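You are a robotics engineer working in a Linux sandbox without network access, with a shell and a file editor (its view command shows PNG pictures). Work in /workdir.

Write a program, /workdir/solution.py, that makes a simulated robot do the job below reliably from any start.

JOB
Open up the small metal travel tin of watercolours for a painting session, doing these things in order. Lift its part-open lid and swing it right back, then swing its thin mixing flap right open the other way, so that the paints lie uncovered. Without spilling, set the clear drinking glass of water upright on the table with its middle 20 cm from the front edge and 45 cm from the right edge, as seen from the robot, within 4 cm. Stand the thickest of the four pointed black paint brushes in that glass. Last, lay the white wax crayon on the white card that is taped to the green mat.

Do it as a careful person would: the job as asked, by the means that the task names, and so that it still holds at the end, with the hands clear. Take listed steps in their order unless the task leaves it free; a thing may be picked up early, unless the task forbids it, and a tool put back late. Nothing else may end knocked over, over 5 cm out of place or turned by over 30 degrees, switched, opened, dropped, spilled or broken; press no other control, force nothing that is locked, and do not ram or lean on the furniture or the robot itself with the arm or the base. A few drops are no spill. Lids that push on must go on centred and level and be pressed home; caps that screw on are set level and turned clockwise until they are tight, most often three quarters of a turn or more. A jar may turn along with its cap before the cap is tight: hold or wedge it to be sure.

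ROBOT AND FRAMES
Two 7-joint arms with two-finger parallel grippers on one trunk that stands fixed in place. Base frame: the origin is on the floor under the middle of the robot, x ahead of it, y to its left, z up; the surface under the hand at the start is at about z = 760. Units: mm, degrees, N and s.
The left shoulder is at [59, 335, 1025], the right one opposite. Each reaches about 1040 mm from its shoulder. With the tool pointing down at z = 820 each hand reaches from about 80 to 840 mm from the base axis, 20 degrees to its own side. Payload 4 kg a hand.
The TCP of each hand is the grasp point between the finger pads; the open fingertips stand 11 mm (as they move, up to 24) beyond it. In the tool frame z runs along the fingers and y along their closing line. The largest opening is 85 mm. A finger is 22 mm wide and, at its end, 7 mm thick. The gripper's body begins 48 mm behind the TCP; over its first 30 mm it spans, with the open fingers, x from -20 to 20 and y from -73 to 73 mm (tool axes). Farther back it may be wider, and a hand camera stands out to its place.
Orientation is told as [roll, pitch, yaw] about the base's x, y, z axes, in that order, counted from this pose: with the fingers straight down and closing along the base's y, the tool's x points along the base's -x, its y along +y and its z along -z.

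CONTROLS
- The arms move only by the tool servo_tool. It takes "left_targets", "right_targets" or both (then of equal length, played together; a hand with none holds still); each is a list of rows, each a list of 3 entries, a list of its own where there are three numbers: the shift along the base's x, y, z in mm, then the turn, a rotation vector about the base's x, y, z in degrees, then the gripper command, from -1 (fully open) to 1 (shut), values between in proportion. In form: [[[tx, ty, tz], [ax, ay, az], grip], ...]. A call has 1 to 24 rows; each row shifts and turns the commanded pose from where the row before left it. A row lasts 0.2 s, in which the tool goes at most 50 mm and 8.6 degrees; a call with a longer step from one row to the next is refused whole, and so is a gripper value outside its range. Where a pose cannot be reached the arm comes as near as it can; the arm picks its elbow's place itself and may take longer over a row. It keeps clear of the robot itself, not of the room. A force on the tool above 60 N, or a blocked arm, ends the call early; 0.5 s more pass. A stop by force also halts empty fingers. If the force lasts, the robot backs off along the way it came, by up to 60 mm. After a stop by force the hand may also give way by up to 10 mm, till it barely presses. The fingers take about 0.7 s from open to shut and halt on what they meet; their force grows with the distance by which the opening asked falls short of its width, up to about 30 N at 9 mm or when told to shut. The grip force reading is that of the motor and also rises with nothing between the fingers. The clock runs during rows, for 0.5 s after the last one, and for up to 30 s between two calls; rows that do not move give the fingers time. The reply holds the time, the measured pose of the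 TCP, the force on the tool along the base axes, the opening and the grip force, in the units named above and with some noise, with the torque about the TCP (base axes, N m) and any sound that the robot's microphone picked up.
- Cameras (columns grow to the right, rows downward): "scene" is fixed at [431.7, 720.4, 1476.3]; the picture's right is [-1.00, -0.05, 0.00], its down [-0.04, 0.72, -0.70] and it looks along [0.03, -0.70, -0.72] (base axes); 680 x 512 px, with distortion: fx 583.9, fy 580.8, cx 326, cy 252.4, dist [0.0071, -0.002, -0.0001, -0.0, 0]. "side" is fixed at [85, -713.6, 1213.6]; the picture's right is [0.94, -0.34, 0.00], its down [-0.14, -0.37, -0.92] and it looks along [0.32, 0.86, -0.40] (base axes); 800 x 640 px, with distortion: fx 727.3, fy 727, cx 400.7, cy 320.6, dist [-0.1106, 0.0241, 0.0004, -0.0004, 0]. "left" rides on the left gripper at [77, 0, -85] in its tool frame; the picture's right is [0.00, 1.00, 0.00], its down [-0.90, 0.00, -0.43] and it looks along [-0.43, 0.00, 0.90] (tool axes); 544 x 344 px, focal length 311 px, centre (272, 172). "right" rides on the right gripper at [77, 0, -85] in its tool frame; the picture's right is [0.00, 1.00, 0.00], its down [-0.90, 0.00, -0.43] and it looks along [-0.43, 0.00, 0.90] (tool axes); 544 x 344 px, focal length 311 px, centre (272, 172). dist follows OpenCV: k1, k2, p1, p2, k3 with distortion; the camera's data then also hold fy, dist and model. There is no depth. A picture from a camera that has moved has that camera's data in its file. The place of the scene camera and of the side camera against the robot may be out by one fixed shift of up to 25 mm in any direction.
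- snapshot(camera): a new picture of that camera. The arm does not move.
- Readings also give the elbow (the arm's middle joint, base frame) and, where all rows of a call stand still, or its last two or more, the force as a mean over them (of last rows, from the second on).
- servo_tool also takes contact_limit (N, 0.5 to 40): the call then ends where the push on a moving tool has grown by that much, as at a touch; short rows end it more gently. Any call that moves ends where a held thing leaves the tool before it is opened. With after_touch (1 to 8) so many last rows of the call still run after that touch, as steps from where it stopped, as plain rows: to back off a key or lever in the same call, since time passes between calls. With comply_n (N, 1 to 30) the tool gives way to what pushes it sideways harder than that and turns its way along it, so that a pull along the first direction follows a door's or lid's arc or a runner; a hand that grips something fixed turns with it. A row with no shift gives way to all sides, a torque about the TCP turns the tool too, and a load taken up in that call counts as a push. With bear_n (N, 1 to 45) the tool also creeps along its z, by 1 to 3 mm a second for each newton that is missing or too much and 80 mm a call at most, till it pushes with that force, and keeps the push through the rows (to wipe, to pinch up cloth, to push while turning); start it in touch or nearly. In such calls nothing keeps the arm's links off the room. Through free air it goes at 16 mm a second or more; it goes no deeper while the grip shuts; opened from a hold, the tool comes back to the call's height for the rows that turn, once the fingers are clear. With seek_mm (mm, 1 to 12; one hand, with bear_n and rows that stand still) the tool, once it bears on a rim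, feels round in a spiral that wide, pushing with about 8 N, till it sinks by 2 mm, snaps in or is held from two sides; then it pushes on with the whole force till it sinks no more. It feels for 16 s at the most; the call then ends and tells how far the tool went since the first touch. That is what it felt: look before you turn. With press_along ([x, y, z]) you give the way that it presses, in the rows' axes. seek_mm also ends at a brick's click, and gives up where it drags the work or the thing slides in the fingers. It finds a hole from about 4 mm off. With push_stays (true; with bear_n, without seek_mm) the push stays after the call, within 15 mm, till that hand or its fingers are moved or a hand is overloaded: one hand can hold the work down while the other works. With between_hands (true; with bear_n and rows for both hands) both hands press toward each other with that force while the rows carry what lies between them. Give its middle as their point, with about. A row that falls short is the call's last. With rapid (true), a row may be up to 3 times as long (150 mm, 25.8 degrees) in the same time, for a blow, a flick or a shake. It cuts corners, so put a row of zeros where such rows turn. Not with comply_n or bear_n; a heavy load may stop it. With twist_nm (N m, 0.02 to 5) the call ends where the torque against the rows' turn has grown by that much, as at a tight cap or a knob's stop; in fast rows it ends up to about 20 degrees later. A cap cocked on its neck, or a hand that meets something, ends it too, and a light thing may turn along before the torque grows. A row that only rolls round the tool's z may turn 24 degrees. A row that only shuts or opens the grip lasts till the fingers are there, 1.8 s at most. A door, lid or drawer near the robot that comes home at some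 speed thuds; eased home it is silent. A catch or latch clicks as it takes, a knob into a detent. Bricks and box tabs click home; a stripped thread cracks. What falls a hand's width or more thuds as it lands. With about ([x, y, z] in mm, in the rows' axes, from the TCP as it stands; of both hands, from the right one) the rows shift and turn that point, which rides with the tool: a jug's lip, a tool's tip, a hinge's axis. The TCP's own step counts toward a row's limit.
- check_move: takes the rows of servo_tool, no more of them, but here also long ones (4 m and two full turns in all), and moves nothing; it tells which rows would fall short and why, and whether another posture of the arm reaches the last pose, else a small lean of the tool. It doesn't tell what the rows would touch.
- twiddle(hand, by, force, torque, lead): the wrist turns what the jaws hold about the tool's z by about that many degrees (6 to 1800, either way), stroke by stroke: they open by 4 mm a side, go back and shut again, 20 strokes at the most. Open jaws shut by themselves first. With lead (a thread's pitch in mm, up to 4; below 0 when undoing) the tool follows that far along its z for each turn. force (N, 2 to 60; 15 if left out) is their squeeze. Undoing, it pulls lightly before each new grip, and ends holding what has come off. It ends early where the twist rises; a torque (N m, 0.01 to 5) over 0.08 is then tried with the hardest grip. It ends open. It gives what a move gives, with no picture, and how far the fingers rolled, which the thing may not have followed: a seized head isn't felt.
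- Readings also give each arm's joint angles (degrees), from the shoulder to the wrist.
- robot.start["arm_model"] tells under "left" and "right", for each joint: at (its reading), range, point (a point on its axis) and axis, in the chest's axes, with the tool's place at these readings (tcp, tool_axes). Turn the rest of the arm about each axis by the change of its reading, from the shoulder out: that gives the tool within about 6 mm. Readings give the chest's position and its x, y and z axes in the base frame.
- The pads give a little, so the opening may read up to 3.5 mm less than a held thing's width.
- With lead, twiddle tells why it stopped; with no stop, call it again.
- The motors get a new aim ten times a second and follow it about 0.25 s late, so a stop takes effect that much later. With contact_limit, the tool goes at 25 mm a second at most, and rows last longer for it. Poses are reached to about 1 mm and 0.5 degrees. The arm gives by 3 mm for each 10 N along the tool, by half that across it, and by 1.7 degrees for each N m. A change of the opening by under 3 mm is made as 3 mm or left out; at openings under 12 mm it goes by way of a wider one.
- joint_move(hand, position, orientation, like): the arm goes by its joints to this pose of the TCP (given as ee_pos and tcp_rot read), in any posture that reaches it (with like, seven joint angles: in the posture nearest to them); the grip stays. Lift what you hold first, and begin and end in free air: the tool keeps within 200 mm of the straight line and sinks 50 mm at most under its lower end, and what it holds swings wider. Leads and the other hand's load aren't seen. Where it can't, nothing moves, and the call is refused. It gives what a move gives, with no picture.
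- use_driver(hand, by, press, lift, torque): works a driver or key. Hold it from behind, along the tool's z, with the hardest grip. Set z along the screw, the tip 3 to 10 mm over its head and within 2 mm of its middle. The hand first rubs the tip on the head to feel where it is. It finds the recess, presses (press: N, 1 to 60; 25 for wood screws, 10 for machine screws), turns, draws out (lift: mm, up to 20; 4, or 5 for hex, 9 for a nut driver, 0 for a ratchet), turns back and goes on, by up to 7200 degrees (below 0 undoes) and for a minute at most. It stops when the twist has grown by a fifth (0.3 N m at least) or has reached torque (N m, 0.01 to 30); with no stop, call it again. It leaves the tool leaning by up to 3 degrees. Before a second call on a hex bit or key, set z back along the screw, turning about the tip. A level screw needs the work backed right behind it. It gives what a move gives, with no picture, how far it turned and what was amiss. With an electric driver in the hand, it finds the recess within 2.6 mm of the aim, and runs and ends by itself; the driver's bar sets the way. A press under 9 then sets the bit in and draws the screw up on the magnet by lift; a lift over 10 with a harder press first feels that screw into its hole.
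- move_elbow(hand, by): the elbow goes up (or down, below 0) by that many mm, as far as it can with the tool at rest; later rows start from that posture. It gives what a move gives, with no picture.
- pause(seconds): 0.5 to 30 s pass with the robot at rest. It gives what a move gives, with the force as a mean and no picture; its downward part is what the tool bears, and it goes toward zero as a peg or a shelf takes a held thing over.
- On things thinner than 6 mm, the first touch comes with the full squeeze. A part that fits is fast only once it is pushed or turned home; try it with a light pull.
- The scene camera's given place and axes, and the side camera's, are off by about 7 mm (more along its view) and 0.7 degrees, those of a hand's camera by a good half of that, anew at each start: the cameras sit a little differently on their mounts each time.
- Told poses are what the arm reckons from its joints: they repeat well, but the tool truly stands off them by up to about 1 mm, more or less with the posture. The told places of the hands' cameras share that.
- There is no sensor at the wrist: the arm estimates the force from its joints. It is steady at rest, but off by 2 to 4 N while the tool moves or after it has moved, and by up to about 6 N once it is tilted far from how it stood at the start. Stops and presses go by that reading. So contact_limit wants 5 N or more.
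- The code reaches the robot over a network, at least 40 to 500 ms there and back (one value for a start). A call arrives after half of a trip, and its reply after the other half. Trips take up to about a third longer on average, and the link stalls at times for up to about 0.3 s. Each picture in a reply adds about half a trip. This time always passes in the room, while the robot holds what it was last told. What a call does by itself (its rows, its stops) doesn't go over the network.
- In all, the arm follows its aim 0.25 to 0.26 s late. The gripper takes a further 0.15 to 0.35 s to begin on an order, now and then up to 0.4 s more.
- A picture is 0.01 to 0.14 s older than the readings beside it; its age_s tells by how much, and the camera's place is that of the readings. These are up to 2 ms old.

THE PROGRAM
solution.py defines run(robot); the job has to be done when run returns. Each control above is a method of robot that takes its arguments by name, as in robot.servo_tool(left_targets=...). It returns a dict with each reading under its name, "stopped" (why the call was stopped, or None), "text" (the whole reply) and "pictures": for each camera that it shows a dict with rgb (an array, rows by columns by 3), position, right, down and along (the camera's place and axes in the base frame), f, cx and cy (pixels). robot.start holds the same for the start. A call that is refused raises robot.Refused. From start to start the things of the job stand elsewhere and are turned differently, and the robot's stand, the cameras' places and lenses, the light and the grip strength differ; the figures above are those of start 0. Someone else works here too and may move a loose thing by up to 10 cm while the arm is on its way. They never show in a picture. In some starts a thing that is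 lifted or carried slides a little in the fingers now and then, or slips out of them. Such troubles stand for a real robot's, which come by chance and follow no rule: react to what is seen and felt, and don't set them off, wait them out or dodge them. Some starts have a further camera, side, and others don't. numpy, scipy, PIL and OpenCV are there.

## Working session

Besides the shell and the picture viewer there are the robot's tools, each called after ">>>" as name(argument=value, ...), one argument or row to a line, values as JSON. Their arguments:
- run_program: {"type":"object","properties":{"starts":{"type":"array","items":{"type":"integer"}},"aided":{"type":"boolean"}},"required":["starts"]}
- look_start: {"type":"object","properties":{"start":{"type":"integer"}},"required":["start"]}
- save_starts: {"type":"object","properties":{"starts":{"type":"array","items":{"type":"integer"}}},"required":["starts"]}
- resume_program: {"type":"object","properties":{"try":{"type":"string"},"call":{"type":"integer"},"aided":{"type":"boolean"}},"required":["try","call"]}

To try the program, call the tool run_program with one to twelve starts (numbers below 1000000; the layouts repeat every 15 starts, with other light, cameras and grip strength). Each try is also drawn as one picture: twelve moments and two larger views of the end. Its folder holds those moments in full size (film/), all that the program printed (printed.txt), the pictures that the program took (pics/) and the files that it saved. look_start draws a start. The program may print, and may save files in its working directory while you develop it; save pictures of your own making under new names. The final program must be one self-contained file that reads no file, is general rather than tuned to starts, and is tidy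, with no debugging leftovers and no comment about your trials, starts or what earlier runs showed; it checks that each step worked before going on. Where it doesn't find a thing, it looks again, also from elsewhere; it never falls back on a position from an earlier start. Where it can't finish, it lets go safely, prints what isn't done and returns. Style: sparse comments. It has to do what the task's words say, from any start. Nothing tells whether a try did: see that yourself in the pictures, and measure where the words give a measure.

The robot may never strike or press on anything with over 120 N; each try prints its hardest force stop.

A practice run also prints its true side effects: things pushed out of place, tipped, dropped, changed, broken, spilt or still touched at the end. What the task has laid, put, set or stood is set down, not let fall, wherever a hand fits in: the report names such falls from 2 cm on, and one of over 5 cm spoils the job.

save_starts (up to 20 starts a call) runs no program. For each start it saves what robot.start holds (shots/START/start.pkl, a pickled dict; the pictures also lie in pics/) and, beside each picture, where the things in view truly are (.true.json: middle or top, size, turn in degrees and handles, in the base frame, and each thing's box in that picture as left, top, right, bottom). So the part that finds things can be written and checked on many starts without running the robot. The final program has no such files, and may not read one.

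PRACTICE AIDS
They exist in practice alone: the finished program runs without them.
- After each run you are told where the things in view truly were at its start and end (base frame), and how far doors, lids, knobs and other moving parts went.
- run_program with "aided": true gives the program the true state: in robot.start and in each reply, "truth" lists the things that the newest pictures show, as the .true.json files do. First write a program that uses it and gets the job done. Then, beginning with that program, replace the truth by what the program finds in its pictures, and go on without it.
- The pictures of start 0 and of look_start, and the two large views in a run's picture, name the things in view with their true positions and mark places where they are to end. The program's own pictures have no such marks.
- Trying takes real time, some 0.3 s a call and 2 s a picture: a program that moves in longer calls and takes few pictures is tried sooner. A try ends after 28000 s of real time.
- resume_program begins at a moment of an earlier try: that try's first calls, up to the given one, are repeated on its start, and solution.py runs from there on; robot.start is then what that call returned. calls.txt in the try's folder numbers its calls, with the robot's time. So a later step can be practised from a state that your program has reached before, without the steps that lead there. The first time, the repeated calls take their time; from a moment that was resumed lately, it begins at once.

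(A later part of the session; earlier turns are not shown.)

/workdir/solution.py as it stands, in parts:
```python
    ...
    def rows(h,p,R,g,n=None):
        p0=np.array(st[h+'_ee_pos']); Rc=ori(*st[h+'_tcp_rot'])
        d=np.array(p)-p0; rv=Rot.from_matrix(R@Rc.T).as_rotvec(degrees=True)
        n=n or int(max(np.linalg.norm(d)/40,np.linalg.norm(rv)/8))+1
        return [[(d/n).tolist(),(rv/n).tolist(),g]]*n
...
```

>>> run_program(
  starts=[0],
  aided=true,
)

```text
start 0: the program ran to its end; ended at 26 s after 22 calls; force stops 0; side effects: none; picture: runs/003_start0/film.png
truly, at the start (base frame, mm): watercolour tin lid middle [711.0, 61.0, 809.0], turned to 70.0 degrees (shut 0.0, open 180.0); mixing flap middle [649.0, 73.0, 804.0], turned to 85.0 degrees (shut 0.0, open 180.0); brush glass middle [381.0, -238.0, 806.0], turned 127.0 degrees; front of the craft table top [405.0, 250.0, 760.0], turned -90.0 degrees; thick paint brush middle [304.0, -29.0, 766.0], turned -87.0 degrees; brush glass top [381.0, -238.0, 772.0], turned 127.0 degrees; white wax crayon middle [472.0, 290.0, 764.0], turned -120.0 degrees; watercolour card middle [747.0, 296.0, 764.0], turned -76.0 degrees; roll of paper tape middle [595.0, -260.0, 766.0], turned -90.0 degrees; brown paint pan middle [655.0, 23.0, 766.0], turned -101.0 degrees; dark indigo paint pan middle [658.0, 39.0, 766.0], turned -101.0 degrees; dark green paint pan middle [690.0, 18.0, 766.0], turned -101.0 degrees; red paint pan middle [693.0, 38.0, 766.0], turned -101.0 degrees; crimson paint pan middle [673.0, 117.0, 766.0], turned -101.0 degrees; dark violet paint pan middle [669.0, 96.0, 766.0], turned -101.0 degrees; heat tool switch middle [719.0, -353.0, 815.0], slid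 to 0.0 (shut 0.0, open 12.0)
truly, at the end (base frame, mm): watercolour tin lid middle [711.0, 61.0, 809.0], turned to 70.0 degrees (shut 0.0, open 180.0); mixing flap middle [649.0, 73.0, 804.0], turned to 85.0 degrees (shut 0.0, open 180.0); brush glass middle [381.0, -238.0, 806.0], turned 127.0 degrees; front of the craft table top [405.0, 250.0, 760.0], turned -90.0 degrees; thick paint brush middle [304.0, -29.0, 766.0], turned -87.0 degrees; brush glass top [381.0, -238.0, 772.0], turned 127.0 degrees; white wax crayon middle [472.0, 290.0, 764.0], turned -120.0 degrees; watercolour card middle [747.0, 296.0, 764.0], turned -76.0 degrees; colour swatch card middle [380.0, -350.0, 760.0], turned -90.0 degrees; roll of paper tape middle [595.0, -260.0, 766.0], turned -90.0 degrees; heat tool switch middle [719.0, -353.0, 815.0], slid to 0.0 (shut 0.0, open 12.0); craft heat tool middle [700.0, -350.0, 786.0], turned 170.0 degrees; brown paint pan middle [655.0, 23.0, 766.0], turned -101.0 degrees; dark indigo paint pan middle [658.0, 39.0, 766.0], turned -101.0 degrees; dark violet paint pan middle [669.0, 96.0, 766.0], turned -101.0 degrees; dark green paint pan middle [690.0, 18.0, 766.0], turned -101.0 degrees
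truly, parts that move: watercolour tin lid turns from 0 (shut) to 180 (open) degrees: 70 at the start, 70 to 70 on the way, 70 at the end; mixing flap turns from 0 (shut) to 180 (open) degrees: 85 at the start, 85 to 85 on the way, 85 at the end; heat tool switch slides from 0 (shut) to 12 (open) mm: 0 at the start, 0 to 0 on the way, 0 at the end
{'stopped': None, 'taken': ''} ['side']
taken

[381, -238, 950] [381.4, -238.1, 949.6] [0.4, 0.1, 0.0] 7.7 None [-1.3, -0.1, 0.2] [-13.4, 13.3, -34.4, 113.6, 8.6, 55.7, 154.8]
[381, -238, 900] [380.3, -238.2, 900.0] [-0.1, 0.1, 0.0] 9.2 None [-1.2, -0.3, 1.1] [-10.3, 18.5, -32.6, 118.6, 13.7, 46.7, 149.5]
42.8
0.0
[620, 70, 950] [620.5, 69.2, 950.3] [0.0, 0.1, 0.0] 17.4 None [-0.8, 0.1, 0.7] [11.0, 51.9, -37.9, 51.1, 29.0, 84.6, 140.3]
[700, 70, 950] [699.0, 71.2, 949.3] [0.0, 0.3, 0.0] 19.3 None [-0.5, -0.1, 0.4] [18.5, 66.9, -34.2, 14.0, 31.7, 101.6, 153.5]
[472, 290, 880] [472.0, 289.8, 880.8] [-0.1, -0.3, 60.1] 22.7 None [-0.4, -0.5, -1.2] [-15.3, 29.1, -29.5, 106.4, 18.9, 49.1, 96.3]
[304, -29, 950] [304.2, -29.4, 949.6] [0.1, -0.2, -0.1] 25.9 None [-0.6, 0.5, 0.1] [23.5, 30.8, -49.1, 95.8, 25.4, 65.2, 100.6]
```

```bash
cd /workdir; cat > mont.py <<'E'
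import sys
from PIL import Image, ImageDraw
def mont(files,out,cols=2,scale=1.0):
    ims=[Image.open(f).convert('RGB') for f in files]
    ims=[i.resize((int(i.width*scale),int(i.height*scale)),Image.LANCZOS) for i in ims]
    w=max(i.width for i in ims);h=max(i.height for i in ims)
    W=Image.new('RGB',(w*cols,h*((len(ims)+cols-1)//cols)))
    for k,(i,f) in enumerate(zip(ims,files)):
        ImageDraw.Draw(i).text((2,2),f[-34:],fill=(255,255,0))
        W.paste(i,(w*(k%cols),h*(k//cols)))
    W.save(out)
if __name__=='__main__':
    mont(sys.argv[4:],sys.argv[1],int(sys.argv[2]),float(sys.argv[3]))
E
ls runs/003_start0/pics/*.png; P=runs/003_start0/pics; python3 mont.py v/a.png 2 1.4 $P/002_left.png $P/003_right.png $P/007_right.png $P/009_right.png $P/011_right.png $P/013_right.png;  python3 mont.py v/b.png 2 1.4 $P/016_left.png $P/018_left.png $P/020_left.png $P/022_left.png
```

```text
runs/003_start0/pics/000_left.png
runs/003_start0/pics/000_right.png
runs/003_start0/pics/000_scene.png
runs/003_start0/pics/000_side.png
runs/003_start0/pics/002_left.png
runs/003_start0/pics/003_right.png
runs/003_start0/pics/004_scene.png
runs/003_start0/pics/005_side.png
runs/003_start0/pics/007_right.png
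runs/003_start0/pics/009_right.png
runs/003_start0/pics/012_right.png
runs/003_start0/pics/014_right.png
runs/003_start0/pics/015_side.png
runs/003_start0/pics/018_left.png
runs/003_start0/pics/020_left.png
runs/003_start0/pics/023_left.png
runs/003_start0/pics/025_left.pngTraceback (most recent call last):
  File "/workdir/mont.py", line 13, in <module>
    mont(sys.argv[4:],sys.argv[1],int(sys.argv[2]),float(sys.argv[3]))
    ~~~~^^^^^^^^^^^^^^^^^^^^^^^^^^^^^^^^^^^^^^^^^^^^^^^^^^^^^^^^^^^^^^
  File "/workdir/mont.py", line 4, in mont
    ims=[Image.open(f).convert('RGB') for f in files]
         ~~~~~~~~~~^^^
    fp = builtins.open(filename, "rb")
FileNotFoundError: [Errno 2] No such file or directory: 'runs/003_start0/pics/011_right.png'
Traceback (most recent call last):
  File "/workdir/mont.py", line 13, in <module>
    mont(sys.argv[4:],sys.argv[1],int(sys.argv[2]),float(sys.argv[3]))
    ~~~~^^^^^^^^^^^^^^^^^^^^^^^^^^^^^^^^^^^^^^^^^^^^^^^^^^^^^^^^^^^^^^
  File "/workdir/mont.py", line 4, in mont
    ims=[Image.open(f).convert('RGB') for f in files]
         ~~~~~~~~~~^^^
FileNotFoundError: [Errno 2] No such file or directory: 'runs/003_start0/pics/016_left.png'
```

View /workdir/v/a.png

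```text
The path /workdir/v/a.png does not exist. Please provide a valid path.
```

View /workdir/v/b.png

```text
The path /workdir/v/b.png does not exist. Please provide a valid path.
```

```bash
cd /workdir; P=runs/003_start0/pics; python3 mont.py v/a.png 2 1.4 $P/002_left.png $P/003_right.png $P/007_right.png $P/009_right.png $P/012_right.png $P/014_right.png;  python3 mont.py v/b.png 2 1.4 $P/018_left.png $P/020_left.png $P/023_left.png $P/025_left.png
```

```text
(no output)
```

View /workdir/v/a.png

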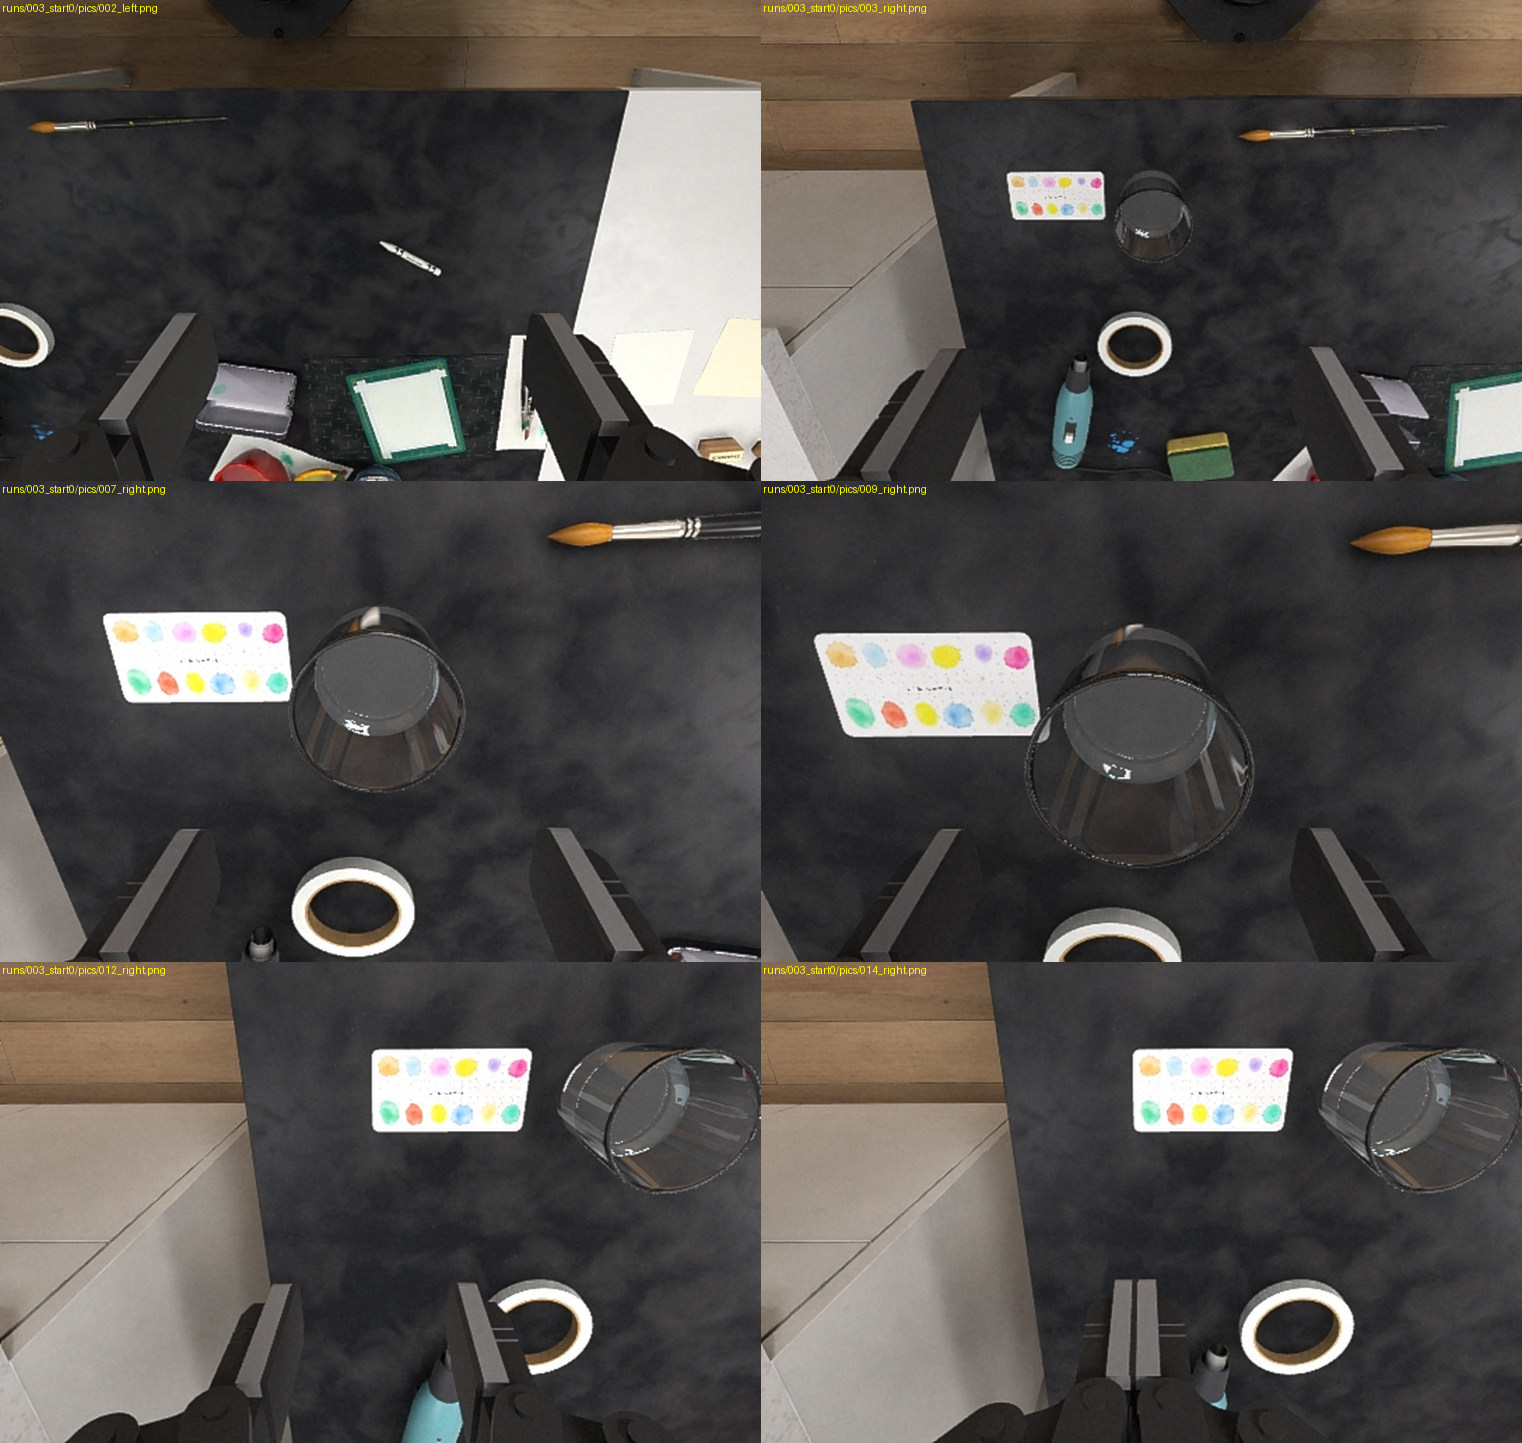

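View /workdir/v/b.png

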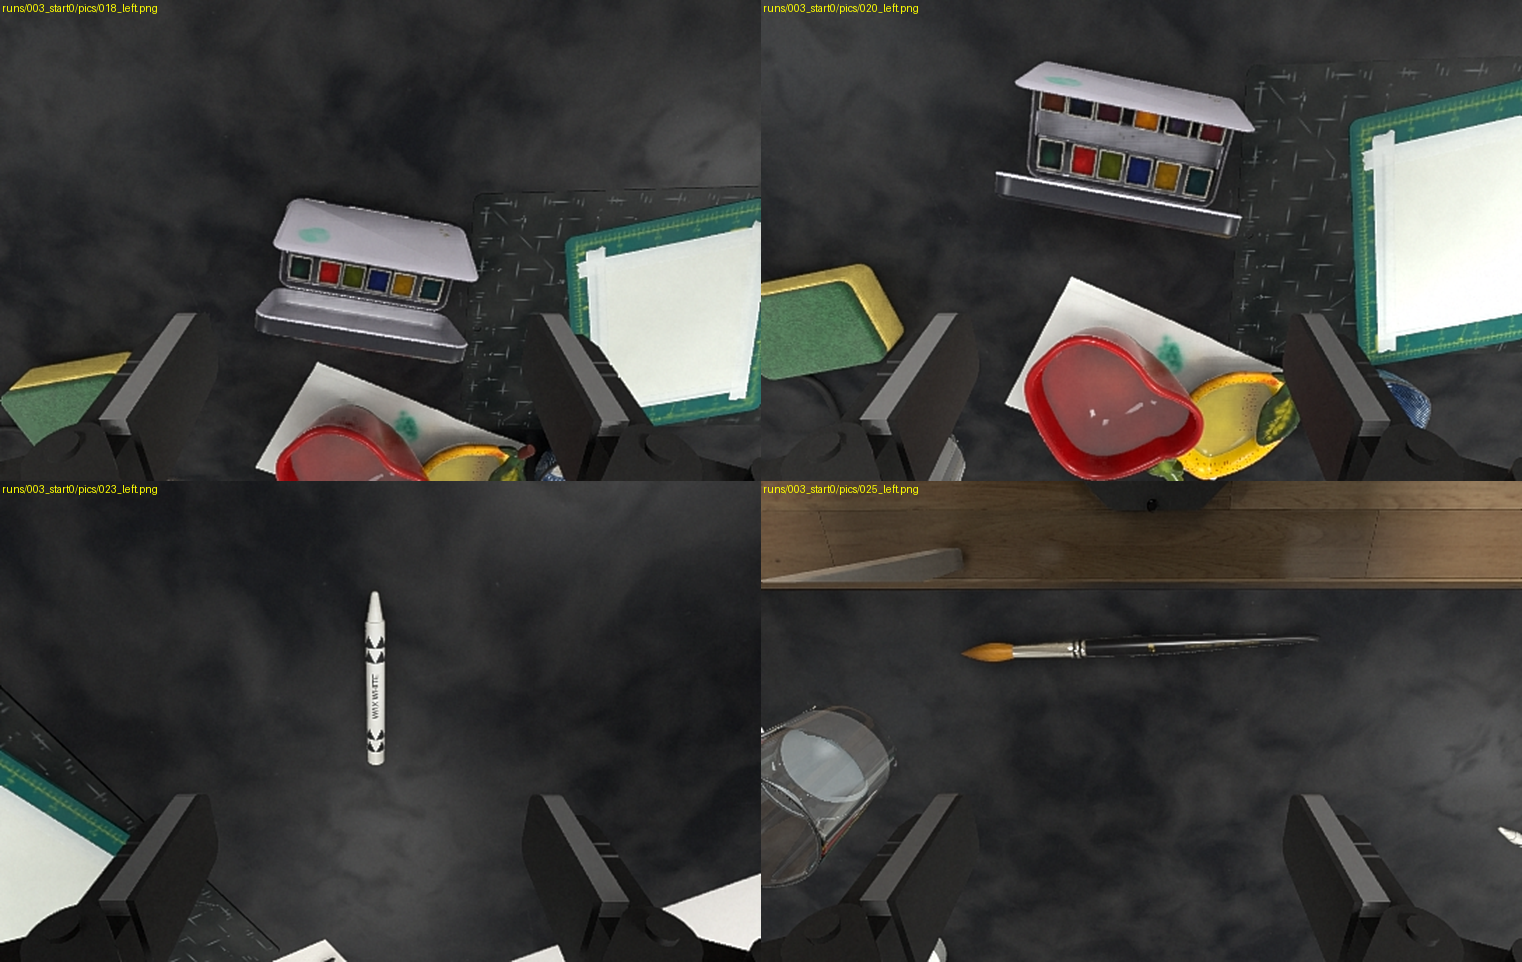

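```bash
cd /workdir; mkdir -p dev; cat > dev/base0.py <<'E'
import numpy as np
from scipy.spatial.transform import Rotation as Rot
R0=np.diag([-1.,1,-1]); UP=np.array([0,0,1.])
def ori(r,p,y): return Rot.from_euler('xyz',[r,p,y],degrees=True).as_matrix()@R0
def turn(v): return Rot.from_rotvec(v,degrees=True).as_matrix()
def head(a): return np.array([np.cos(np.radians(a)),np.sin(np.radians(a)),0])
class Arm:
    def __init__(s,robot,name,W): s.robot=robot;s.name=name;s.W=W;s.grip=-1.
    def rd(s,k): return s.W['st'][s.name+'_'+k]
    @property
    def pos(s): return np.array(s.rd('ee_pos'))
    @property
    def R(s): return ori(*s.rd('tcp_rot'))
    def send(s,rows,tag='',**kw):
        for i in range(0,len(rows),24):
            r=s.robot.servo_tool(**{s.name+'_targets':rows[i:i+24]},**kw); s.W['st']=r
            extra={k:v for k,v in r.items() if not k.startswith(('left','right','chest','pictures','truth','text','time'))}
            print(f"{r['time']:6.1f} {s.name} {tag}",s.pos,s.rd('tcp_rot'),'F',s.rd('wrist_force'),'M',s.rd('moment'),'w',s.rd('opening'),s.rd('grasp_force'),'q',s.rd('joint angles'),extra)
            if r['stopped']: break
        return r
    def path(s,wps,speed=200,spin=40,tag='',**kw):
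        p,R=s.pos,s.R;rows=[]
        for q,Q in wps:
            Q=R if Q is None else Q
            d=np.array(q)-p; rv=Rot.from_matrix(Q@R.T).as_rotvec(degrees=True)
            n=int(max(np.linalg.norm(d)/(speed*.2),np.linalg.norm(rv)/(spin*.2)))+1
            rows+=[[(d/n).tolist(),(rv/n).tolist(),s.grip]]*n; p,R=np.array(q),Q
        return s.send(rows,tag+str(np.round(p,1)),**kw)
    def go(s,p,R=None,**kw): return s.path([(p,R)],**kw)
    def jaws(s,w):
        s.grip=float(1-2*w/85); return s.send([[[0,0,0],[0,0,0],s.grip]],'jaws')
    def still(s,n=2): return s.send([[[0,0,0],[0,0,0],s.grip]]*n,'still')
def truth(robot,cam,name):
    r=robot.snapshot(camera=cam)
    for t in r['truth']:
        if t['name']==name and 'centre' in t: return t
def T0(robot,name):
    for t in robot.start['truth']:
        if t['name']==name and 'centre' in t: return t
E
cat > dev/e1.py <<'E'
def run(robot):
    W={'st':robot.start}; L=Arm(robot,'left',W); Rr=Arm(robot,'right',W)
    Rr.go([400,-300,1100],ori(0,0,0))
    lid=T0(robot,'watercolour tin lid'); H=np.array(lid['pivot']); u=head(-11)
    L.jaws(0)
    L.go([520,150,800],ori(0,0,0)); L.still()
    L.go([520,150,775],speed=10,contact_limit=5); L.still(); L.still(); L.still()
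    for i in range(4): L.send([[[0,0,.7],[0,0,0],1]]); 
    L.go([520,150,900])
    R=ori(0,-25,-11); z=R[:,2]
    def tcp(tip): return tip-24.5*z
    def arc(H,u,th,r,depth):
        t=np.radians(th); d=-np.cos(t)*u+np.sin(t)*UP; n=-np.sin(t)*u-np.cos(t)*UP
        return tcp(H+r*d+n*(11*abs(R[:,0]@n)-depth))
    tip=H-41*u+UP*54
    L.go(tcp(tip)-60*z,R); robot.snapshot(camera='left')
    L.go(tcp(tip),R,speed=60)
    robot.snapshot(camera='side');robot.snapshot(camera='left')
    for a,b in [(75,100),(105,130),(135,160),(165,170),(175,180)]:
        L.path([(arc(H,u,th,50,5),R) for th in range(a,b+1,5)],speed=30,contact_limit=8)
        print(truth(robot,'side','watercolour tin lid'))
    robot.snapshot(camera='left')
    L.go(L.pos+[0,0,90],R)
    F=H-68*u
    R=ori(0,-10,-11); z=R[:,2]
    p=arc(F,-u,85,45,0)+10*u
    L.go(p+[0,0,50],R); L.go(p,R,speed=60)
    for a,b in [(85,110),(115,140),(145,160),(165,170),(175,180)]:
        L.path([(arc(F,-u,th,45,0),R) for th in range(a,b+1,5)],speed=30,contact_limit=8)
        print(truth(robot,'side','mixing flap'))
    L.go(L.pos+[0,0,90],R)
    L.go([650,60,930],ori(0,0,-11)); robot.snapshot(camera='left');robot.snapshot(camera='scene')
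E
cat dev/base0.py dev/e1.py > solution.py
```

```text
(no output)
```

>>> run_program(
  starts=[0],
  aided=true,
)

```text
start 0: the program ran to its end; ended at 53 s after 46 calls; force stops 0; side effects: none; picture: runs/004_start0/film.png
truly, at the start (base frame, mm): watercolour tin lid middle [711.0, 61.0, 809.0], turned to 70.0 degrees (shut 0.0, open 180.0); mixing flap middle [649.0, 73.0, 804.0], turned to 85.0 degrees (shut 0.0, open 180.0); brush glass middle [381.0, -238.0, 806.0], turned 127.0 degrees; front of the craft table top [405.0, 250.0, 760.0], turned -90.0 degrees; thick paint brush middle [304.0, -29.0, 766.0], turned -87.0 degrees; brush glass top [381.0, -238.0, 772.0], turned 127.0 degrees; white wax crayon middle [472.0, 290.0, 764.0], turned -120.0 degrees; watercolour card middle [747.0, 296.0, 764.0], turned -76.0 degrees; roll of paper tape middle [595.0, -260.0, 766.0], turned -90.0 degrees; brown paint pan middle [655.0, 23.0, 766.0], turned -101.0 degrees; dark indigo paint pan middle [658.0, 39.0, 766.0], turned -101.0 degrees; dark green paint pan middle [690.0, 18.0, 766.0], turned -101.0 degrees; red paint pan middle [693.0, 38.0, 766.0], turned -101.0 degrees; crimson paint pan middle [673.0, 117.0, 766.0], turned -101.0 degrees; dark violet paint pan middle [669.0, 96.0, 766.0], turned -101.0 degrees; heat tool switch middle [719.0, -353.0, 815.0], slid to 0.0 (shut 0.0, open 12.0)
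truly, at the end (base frame, mm): watercolour tin lid middle [749.0, 53.0, 764.0], turned to 180.0 degrees (shut 0.0, open 180.0); mixing flap middle [618.0, 79.0, 771.0], turned to 180.0 degrees (shut 0.0, open 180.0); brush glass middle [381.0, -238.0, 806.0], turned 127.0 degrees; front of the craft table top [405.0, 250.0, 760.0], turned -90.0 degrees; thick paint brush middle [304.0, -29.0, 766.0], turned -87.0 degrees; brush glass top [381.0, -238.0, 772.0], turned 127.0 degrees; white wax crayon middle [472.0, 290.0, 764.0], turned -120.0 degrees; watercolour card middle [747.0, 296.0, 764.0], turned -76.0 degrees; pink paint pan middle [661.0, 55.0, 766.0], turned -101.0 degrees; dark indigo paint pan middle [658.0, 39.0, 766.0], turned -101.0 degrees; orange pan of yellow paint middle [665.0, 77.0, 766.0], turned -101.0 degrees; brown paint pan middle [655.0, 23.0, 766.0], turned -101.0 degrees; dark violet paint pan middle [669.0, 96.0, 766.0], turned -101.0 degrees; watercolour tin middle [681.0, 67.0, 766.0], turned -101.0 degrees; olive pan of lemon paint middle [697.0, 54.0, 766.0], turned -101.0 degrees; red paint pan middle [693.0, 38.0, 766.0], turned -101.0 degrees
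truly, parts that move: watercolour tin lid turns from 0 (shut) to 180 (open) degrees: 70 at the start, 70 to 180 on the way, 180 at the end; mixing flap turns from 0 (shut) to 180 (open) degrees: 85 at the start, 85 to 180 on the way, 180 at the end; heat tool switch slides from 0 (shut) to 12 (open) mm: 0 at the start, 0 to 0 on the way, 0 at the end; pan clip slides from 0 (shut) to 1 (open) mm: -0.1 at the start, -0.1 to -0.1 on the way, -0.1 at the end
10.2, -11.0] F [-1.6, 0.4, 1.6] M [0.01, -0.27, 0.09] w 0.0 24.6 q [8.7, 56.5, -35.8, 64.7, 38.2, 59.5, 144.6] {'stopped': None}
  41.5 left [639.   74.8 843.1] [639.2  74.7 843.2] [0.0, -9.7, -10.9] F [-0.5, -1.5, 0.6] M [0.33, -0.25, 0.04] w 0.0 24.2 q [7.5, 53.2, -36.0, 71.8, 38.1, 56.8, 142.0] {'stopped': None}
{'name': 'mixing flap', 'centre': [637.0, 75.0, 802.0], 'handles': [[628.0, 77.0, 831.0]], 'moves': 'turns', 'axis': [-0.19, -0.98, 0.0], 'pivot': [648.0, 73.0, 773.0], 'now': 108.3, 'shut_open': [0.0, 180.0]}
  43.9 left [615.6  79.3 832.5] [616.1  80.  832.3] [0.0, -9.7, -10.9] F [-0.3, -1.9, 1.3] M [0.31, -0.06, -0.01] w 0.0 24.0 q [6.9, 51.3, -35.5, 78.3, 38.9, 52.7, 139.0] {'stopped': None}
{'name': 'mixing flap', 'centre': [618.0, 79.0, 771.0], 'handles': [[588.0, 84.0, 772.0]], 'moves': 'turns', 'axis': [-0.19, -0.98, 0.0], 'pivot': [648.0, 73.0, 773.0], 'now': 180.0, 'shut_open': [0.0, 180.0]}
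  45.8 left [604.4  81.5 817.7] [604.2  81.3 817.7] [0.2, -10.2, -11.0] F [-0.8, -0.6, 1.5] M [0.15, -0.16, -0.02] w 0.0 24.8 q [7.3, 51.0, -34.4, 82.3, 40.3, 49.0, 136.4] {'stopped': None}
{'name': 'mixing flap', 'centre': [618.0, 79.0, 771.0], 'handles': [[588.0, 84.0, 772.0]], 'moves': 'turns', 'axis': [-0.19, -0.98, 0.0], 'pivot': [648.0, 73.0, 773.0], 'now': 180.0, 'shut_open': [0.0, 180.0]}
  47.3 left [601.2  82.1 808.6] [600.2  82.2 808.2] [-0.3, -10.3, -10.9] F [-0.6, 0.5, 0.0] M [0.02, -0.29, -0.03] w 0.0 24.4 q [7.1, 51.2, -34.1, 83.9, 40.8, 47.0, 135.6] {'stopped': None}
{'name': 'mixing flap', 'centre': [618.0, 79.0, 771.0], 'handles': [[588.0, 84.0, 772.0]], 'moves': 'turns', 'axis': [-0.19, -0.98, 0.0], 'pivot': [648.0, 73.0, 773.0], 'now': 180.0, 'shut_open': [0.0, 180.0]}
  48.9 left [599.9  82.4 799. ] [600.7  82.2 799.7] [-0.1, -9.8, -11.3] F [-0.6, -0.5, 1.4] M [0.14, -0.09, 0.12] w 0.0 24.3 q [7.4, 52.2, -33.8, 83.5, 41.1, 46.9, 135.8] {'stopped': None}
{'name': 'mixing flap', 'centre': [618.0, 79.0, 771.0], 'handles': [[588.0, 84.0, 772.0]], 'moves': 'turns', 'axis': [-0.19, -0.98, 0.0], 'pivot': [648.0, 73.0, 773.0], 'now': 180.0, 'shut_open': [0.0, 180.0]}
  50.6 left [600.7  82.2 889.7] [600.3  82.8 889.9] [-0.1, -10.0, -10.7] F [-1.0, -0.2, -0.7] M [0.08, -0.13, 0.04] w 0.0 24.1 q [5.4, 45.6, -38.3, 78.7, 36.1, 57.7, 140.0] {'stopped': None}
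  52.0 left [650  60 930] [650.6  59.6 929.7] [0.3, 0.0, -11.4] F [-1.9, 0.7, -0.4] M [-0.16, -0.36, -0.11] w 0.0 24.1 q [13.8, 57.3, -36.0, 42.4, 30.0, 86.6, 154.2] {'stopped': None}
```

```bash
cd /workdir; head -n 28 runs/004_start0/printed.txt | sed 's/ q \[[^]]*\]//; s/.handles.*pivot//'
```

```text
   2.0 right [ 400 -300 1100] [ 399.4 -299.6 1100.1] [-0.1, -0.2, 0.1] F [-0.4, -0.3, -0.1] M [0.14, 0.07, -0.16] w 85.3 0.1 {'stopped': None}
   4.0 left jaws [ 506.9  195.5 1054.2] [0.0, -0.1, 0.0] F [-1.4, 1.3, -0.2] M [-0.24, -0.22, -0.05] w 0.0 23.7 {'stopped': None}
   6.2 left [520 150 800] [519.9 149.6 799.2] [0.0, 0.0, 0.0] F [-0.9, -0.1, 0.8] M [0.04, -0.17, -0.03] w 0.0 24.1 {'stopped': None}
   7.4 left still [520.1 149.9 799.6] [0.0, -0.1, 0.0] F [-0.9, -0.1, 1.0] M [0.04, -0.16, -0.03] w 0.0 23.6 {'stopped': None}
  10.2 left [520 150 775] [520.2 150.  784.2] [0.0, 0.0, 0.0] F [-1.1, -0.5, 2.7] M [0.13, -0.18, 0.05] w 0.0 24.2 {'stopped': "stopped in row 10 (left hand): the force on the tool changed by as much as was asked; the commanded pose now lies on the row's line, as far along as the tool got", 'stopped in row 10 (left hand)': "the force on the tool changed by as much as was asked; the commanded pose now lies on the row's line, as far along as the tool got"}
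  11.3 left still [520.3 150.  784.2] [0.0, -0.1, 0.0] F [-1.2, -0.5, 2.0] M [0.1, -0.21, 0.05] w 0.0 24.7 {'stopped': None}
  12.5 left still [520.3 150.  784.2] [0.0, -0.1, 0.0] F [-1.0, -0.7, 2.2] M [0.11, -0.19, 0.05] w 0.0 24.2 {'stopped': None}
  13.7 left still [520.3 150.  784.2] [0.0, -0.1, 0.0] F [-0.9, -0.6, 2.3] M [0.11, -0.19, 0.05] w 0.0 24.4 {'stopped': None}
  14.6 left  [520.5 150.  785. ] [0.0, -0.1, 0.0] F [-0.4, -0.4, 2.0] M [0.07, -0.16, 0.0] w 0.0 24.2 {'stopped': None}
  15.6 left  [520.5 150.  785.1] [0.0, -0.1, 0.0] F [-0.5, -0.5, 1.6] M [0.08, -0.17, 0.0] w 0.0 24.4 {'stopped': None}
  16.5 left  [520.6 150.1 786.4] [0.0, -0.1, 0.0] F [-0.7, -0.7, 0.8] M [0.11, -0.18, 0.06] w 0.0 24.2 {'stopped': None}
  17.4 left  [520.7 149.9 787.2] [0.0, -0.1, 0.0] F [-0.4, -0.8, 0.7] M [0.15, -0.17, 0.09] w 0.0 24.0 {'stopped': None}
  18.9 left [520 150 900] [519.8 150.7 900.3] [-0.1, -0.1, 0.0] F [-0.2, -1.1, 0.8] M [0.1, -0.05, -0.08] w 0.0 23.9 {'stopped': None}
  20.5 left [639.7  74.6 903.6] [639.7  74.  902.7] [-0.2, -24.6, -10.9] F [-1.6, -1.9, 0.0] M [0.14, -0.38, 0.17] w 0.0 24.3 {'stopped': None}
  22.6 left [664.6  69.8 849.2] [665.3  70.5 849.4] [0.0, -25.2, -10.9] F [-1.8, -0.2, -0.8] M [-0.03, -0.34, 0.04] w 0.0 24.3 {'stopped': None}
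  26.0 left [709.5  61.1 845.1] [708.7  61.2 844.8] [0.0, -25.1, -10.9] F [-1.9, 0.1, 0.5] M [-0.2, -0.31, 0.03] w 0.0 24.2 {'stopped': None}
{'name': 'watercolour tin lid', 'centre': [727.0, 58.0, 807.0], ': [715.0, 60.0, 773.0], 'now': 96.0, 'shut_open': [0.0, 180.0]}
  28.4 left [736.6  55.8 833.3] [736.6  55.4 833.5] [0.0, -25.1, -10.9] F [-2.5, 0.1, 1.4] M [-0.04, -0.42, 0.13] w 0.0 24.5 {'stopped': None}
{'name': 'watercolour tin lid', 'centre': [749.0, 53.0, 764.0], ': [715.0, 60.0, 773.0], 'now': 180.0, 'shut_open': [0.0, 180.0]}
  30.8 left [752.3  52.7 808.5] [752.9  52.5 809.1] [0.6, -25.1, -11.6] F [-1.7, -1.1, 0.5] M [0.15, -0.3, 0.23] w 0.0 24.2 {'stopped': None}
{'name': 'watercolour tin lid', 'centre': [749.0, 53.0, 764.0], ': [715.0, 60.0, 773.0], 'now': 180.0, 'shut_open': [0.0, 180.0]}
  32.4 left [753.5  52.5 801.8] [752.9  52.7 801.1] [-0.1, -24.7, -10.8] F [-1.0, -0.5, 1.9] M [0.07, -0.2, 0.17] w 0.0 23.9 {'stopped': None}
{'name': 'watercolour tin lid', 'centre': [749.0, 53.0, 764.0], ': [715.0, 60.0, 773.0], 'now': 180.0, 'shut_open': [0.0, 180.0]}
  33.9 left [753.9  52.4 794.9] [754.2  52.5 794.5] [0.0, -25.2, -10.8] F [0.0, -1.2, 0.9] M [0.15, -0.01, 0.15] w 0.0 24.2 {'stopped': None}
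{'name': 'watercolour tin lid', 'centre': [749.0, 53.0, 764.0], ': [715.0, 60.0, 773.0], 'now': 180.0, 'shut_open': [0.0, 180.0]}
  36.1 left [754.2  52.5 884.5] [754.6  52.8 885.6] [-0.4, -24.8, -11.2] F [-0.6, -1.6, -0.6] M [0.08, -0.29, 0.06] w 0.0 23.7 {'stopped': None}
  37.6 left [668.1  69.1 891. ] [667.6  68.9 890.9] [0.1, -10.2, -11.0] F [0.3, -0.4, 1.1] M [0.06, 0.03, -0.05] w 0.0 24.5 {'stopped': None}
  39.4 left [668.1  69.1 841. ] [668.   68.9 840.4] [0.1, -10.2, -11.0] F [-1.6, 0.4, 1.6] M [0.01, -0.27, 0.09] w 0.0 24.6 {'stopped': None}
```

View /workdir/runs/004_start0/film.png

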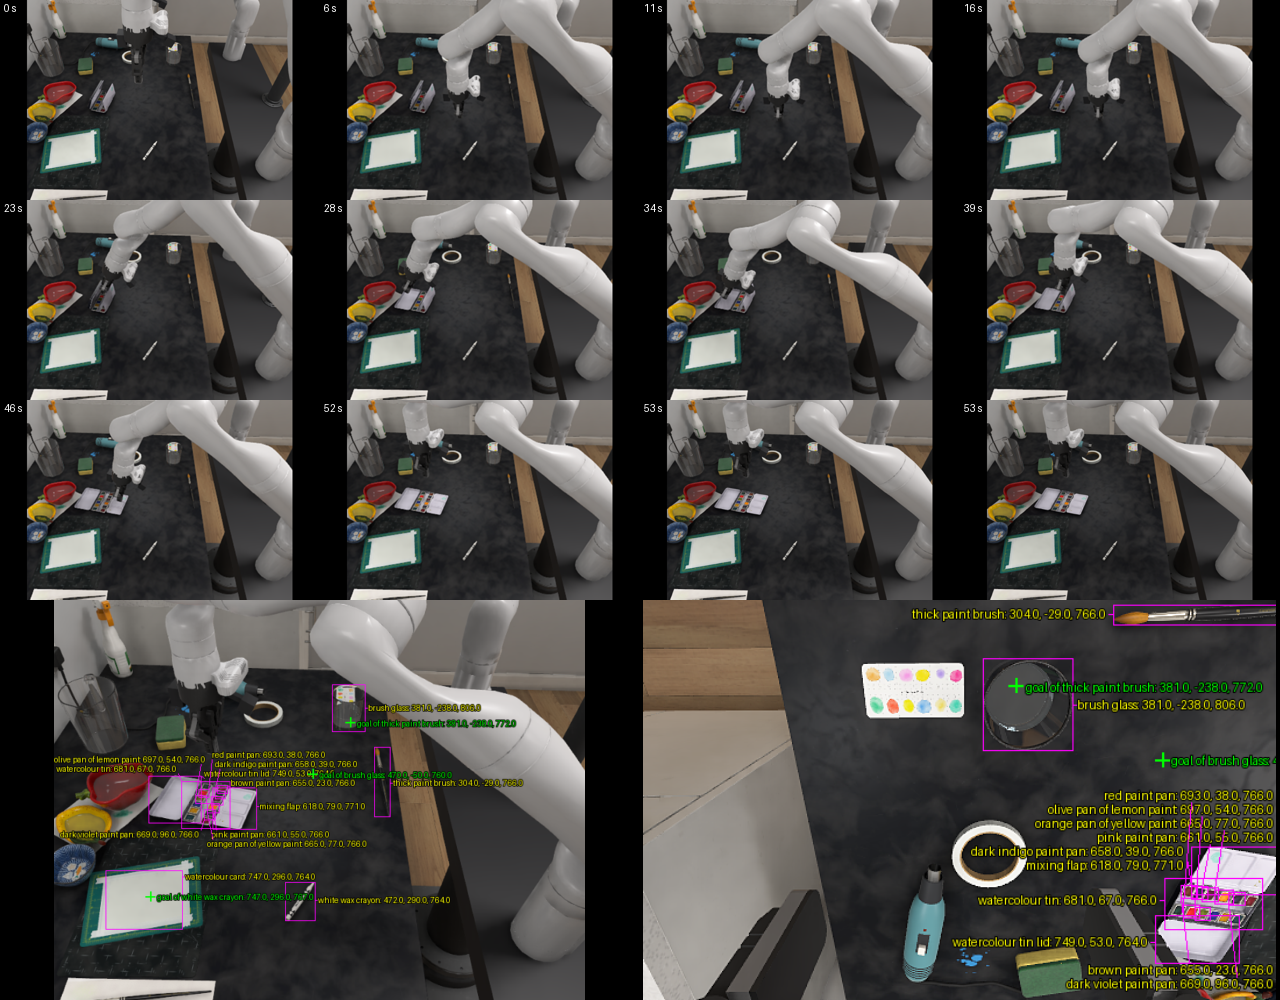

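```bash
cd /workdir; cat > dev/e2.py <<'E'
def tr(robot,name,cams=('scene','side','left','right')):
    for c in cams:
        t=truth(robot,c,name)
        if t:
            print('   TRUTH',name,t['centre'],t['yaw'],t['tilt'],t['foot_top_z']); return t
    print('   TRUTH none',name)
def swing(A,p,yaw0,yaw1):
    p0=A.pos;n=int(abs(yaw1-yaw0)/30)+1
    return A.path([(p0+(np.array(p)-p0)*k/n,ori(0,0,yaw0+(yaw1-yaw0)*k/n)) for k in range(1,n+1)])
def run(robot):
    W={'st':robot.start}; L=Arm(robot,'left',W); Rr=Arm(robot,'right',W)
    H=np.array(T0(robot,'watercolour tin lid')['pivot']); goal=H*[1,1,0]+[-245,-110,0]
    card=H*[1,1,0]+[32,236,764]
    L.go([380,450,1100],ori(0,0,30))
    g=np.array(tr(robot,'brush glass')['centre'])*[1,1,0]
    Rr.go(g+[0,0,960],ori(0,0,-30))
    for z in (900,875,875):
        g=np.array(tr(robot,'brush glass',['right','scene'])['centre'])*[1,1,0]
        Rr.go(g+[0,0,z],ori(0,0,-30),speed=80)
    Rr.go(g+[0,0,838],contact_limit=6,speed=25)
    tr(robot,'brush glass',['right'])
    Rr.jaws(0);Rr.still()
    Rr.go(g+[0,0,856],speed=30);Rr.still()
    tr(robot,'brush glass',['right'])
    for f in (.5,1):
        Rr.go(g+(goal-g)*f+[0,0,856],speed=60);Rr.still()
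        tr(robot,'brush glass',['right'])
    Rr.go(goal+[0,0,835],contact_limit=6,speed=12);Rr.still()
    tr(robot,'brush glass',['right'])
    Rr.jaws(85);Rr.go(goal+[0,0,950],speed=60)
    goal=np.array(tr(robot,'brush glass',['right','scene'])['centre'])*[1,1,0]
    Rr.go([380,-450,1100])
    yaw=30
    L.jaws(30)
    for z in (960,860,820,786):
        t=tr(robot,'thick paint brush',['left','scene','side']); d=head(t['yaw']); p=np.array(t['centre'])*[1,1,0]-28*d
        y=(t['yaw']+180+25)%360-25
        if z>800: swing(L,p+[0,0,z],yaw,y);yaw=y
        else: L.go(p+[0,0,z],contact_limit=6,speed=25)
    L.jaws(0);L.still()
    L.go(L.pos+[0,0,30],speed=50);tr(robot,'thick paint brush',['left','scene'])
    L.go(L.pos+[0,0,150]);
    swing(L,L.pos,yaw,-30);yaw=-30
    tr(robot,'thick paint brush',['left','scene'])
    R=ori(0,-54,-40); b=R[:,0]; e=head(-40)
    def tcp(tip,R): return tip-140.5*R[:,0]-21*R[:,2]
    R1=ori(0,-65,-40)
    L.go(tcp(goal+[0,0,880],R1),R1);tr(robot,'thick paint brush',['left','scene']);robot.snapshot(camera='side')
    L.go(tcp(goal-20*e+[0,0,790],R1),R1,speed=50);tr(robot,'thick paint brush',['left','scene'])
    L.go(tcp(goal-26*e+[0,0,775],R),R,speed=20,contact_limit=6);tr(robot,'thick paint brush',['left','scene']);robot.snapshot(camera='side')
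    L.jaws(30);tr(robot,'thick paint brush',['left','scene'])
    L.go(L.pos-60*R[:,2],speed=60);L.go(L.pos+[0,60,60]);tr(robot,'thick paint brush',['left','scene'])
    L.go([450,250,1000],ori(0,0,0));yaw=0
    for z in (960,860,820,786):
        t=tr(robot,'white wax crayon',['left','scene','side']); p=np.array(t['centre'])*[1,1,0]
        y=(t['yaw'])%180
        if z>800: swing(L,p+[0,0,z],yaw,y);yaw=y
        else: L.go(p+[0,0,z],contact_limit=6,speed=25)
    L.jaws(0);L.still()
    L.go(L.pos+[0,0,40],speed=50);tr(robot,'white wax crayon',['left','scene'])
    swing(L,card+[-20,0,60],yaw,90);tr(robot,'white wax crayon',['left','scene'])
    L.go(card+[-20,0,23],contact_limit=5,speed=15)
    L.jaws(30);L.go(L.pos+[-60,0,100],speed=100);tr(robot,'white wax crayon',['left','scene'])
E
sed -i "s/,'M',s.rd('moment')//; s/,'q',s.rd('joint angles'),extra)/,'q',np.round(s.rd('joint angles')).astype(int),{k:v for k,v in extra.items() if v and k!='stopped'} or '')/" dev/base0.py
cat dev/base0.py dev/e2.py > solution.py
```

```text
(no output)
```

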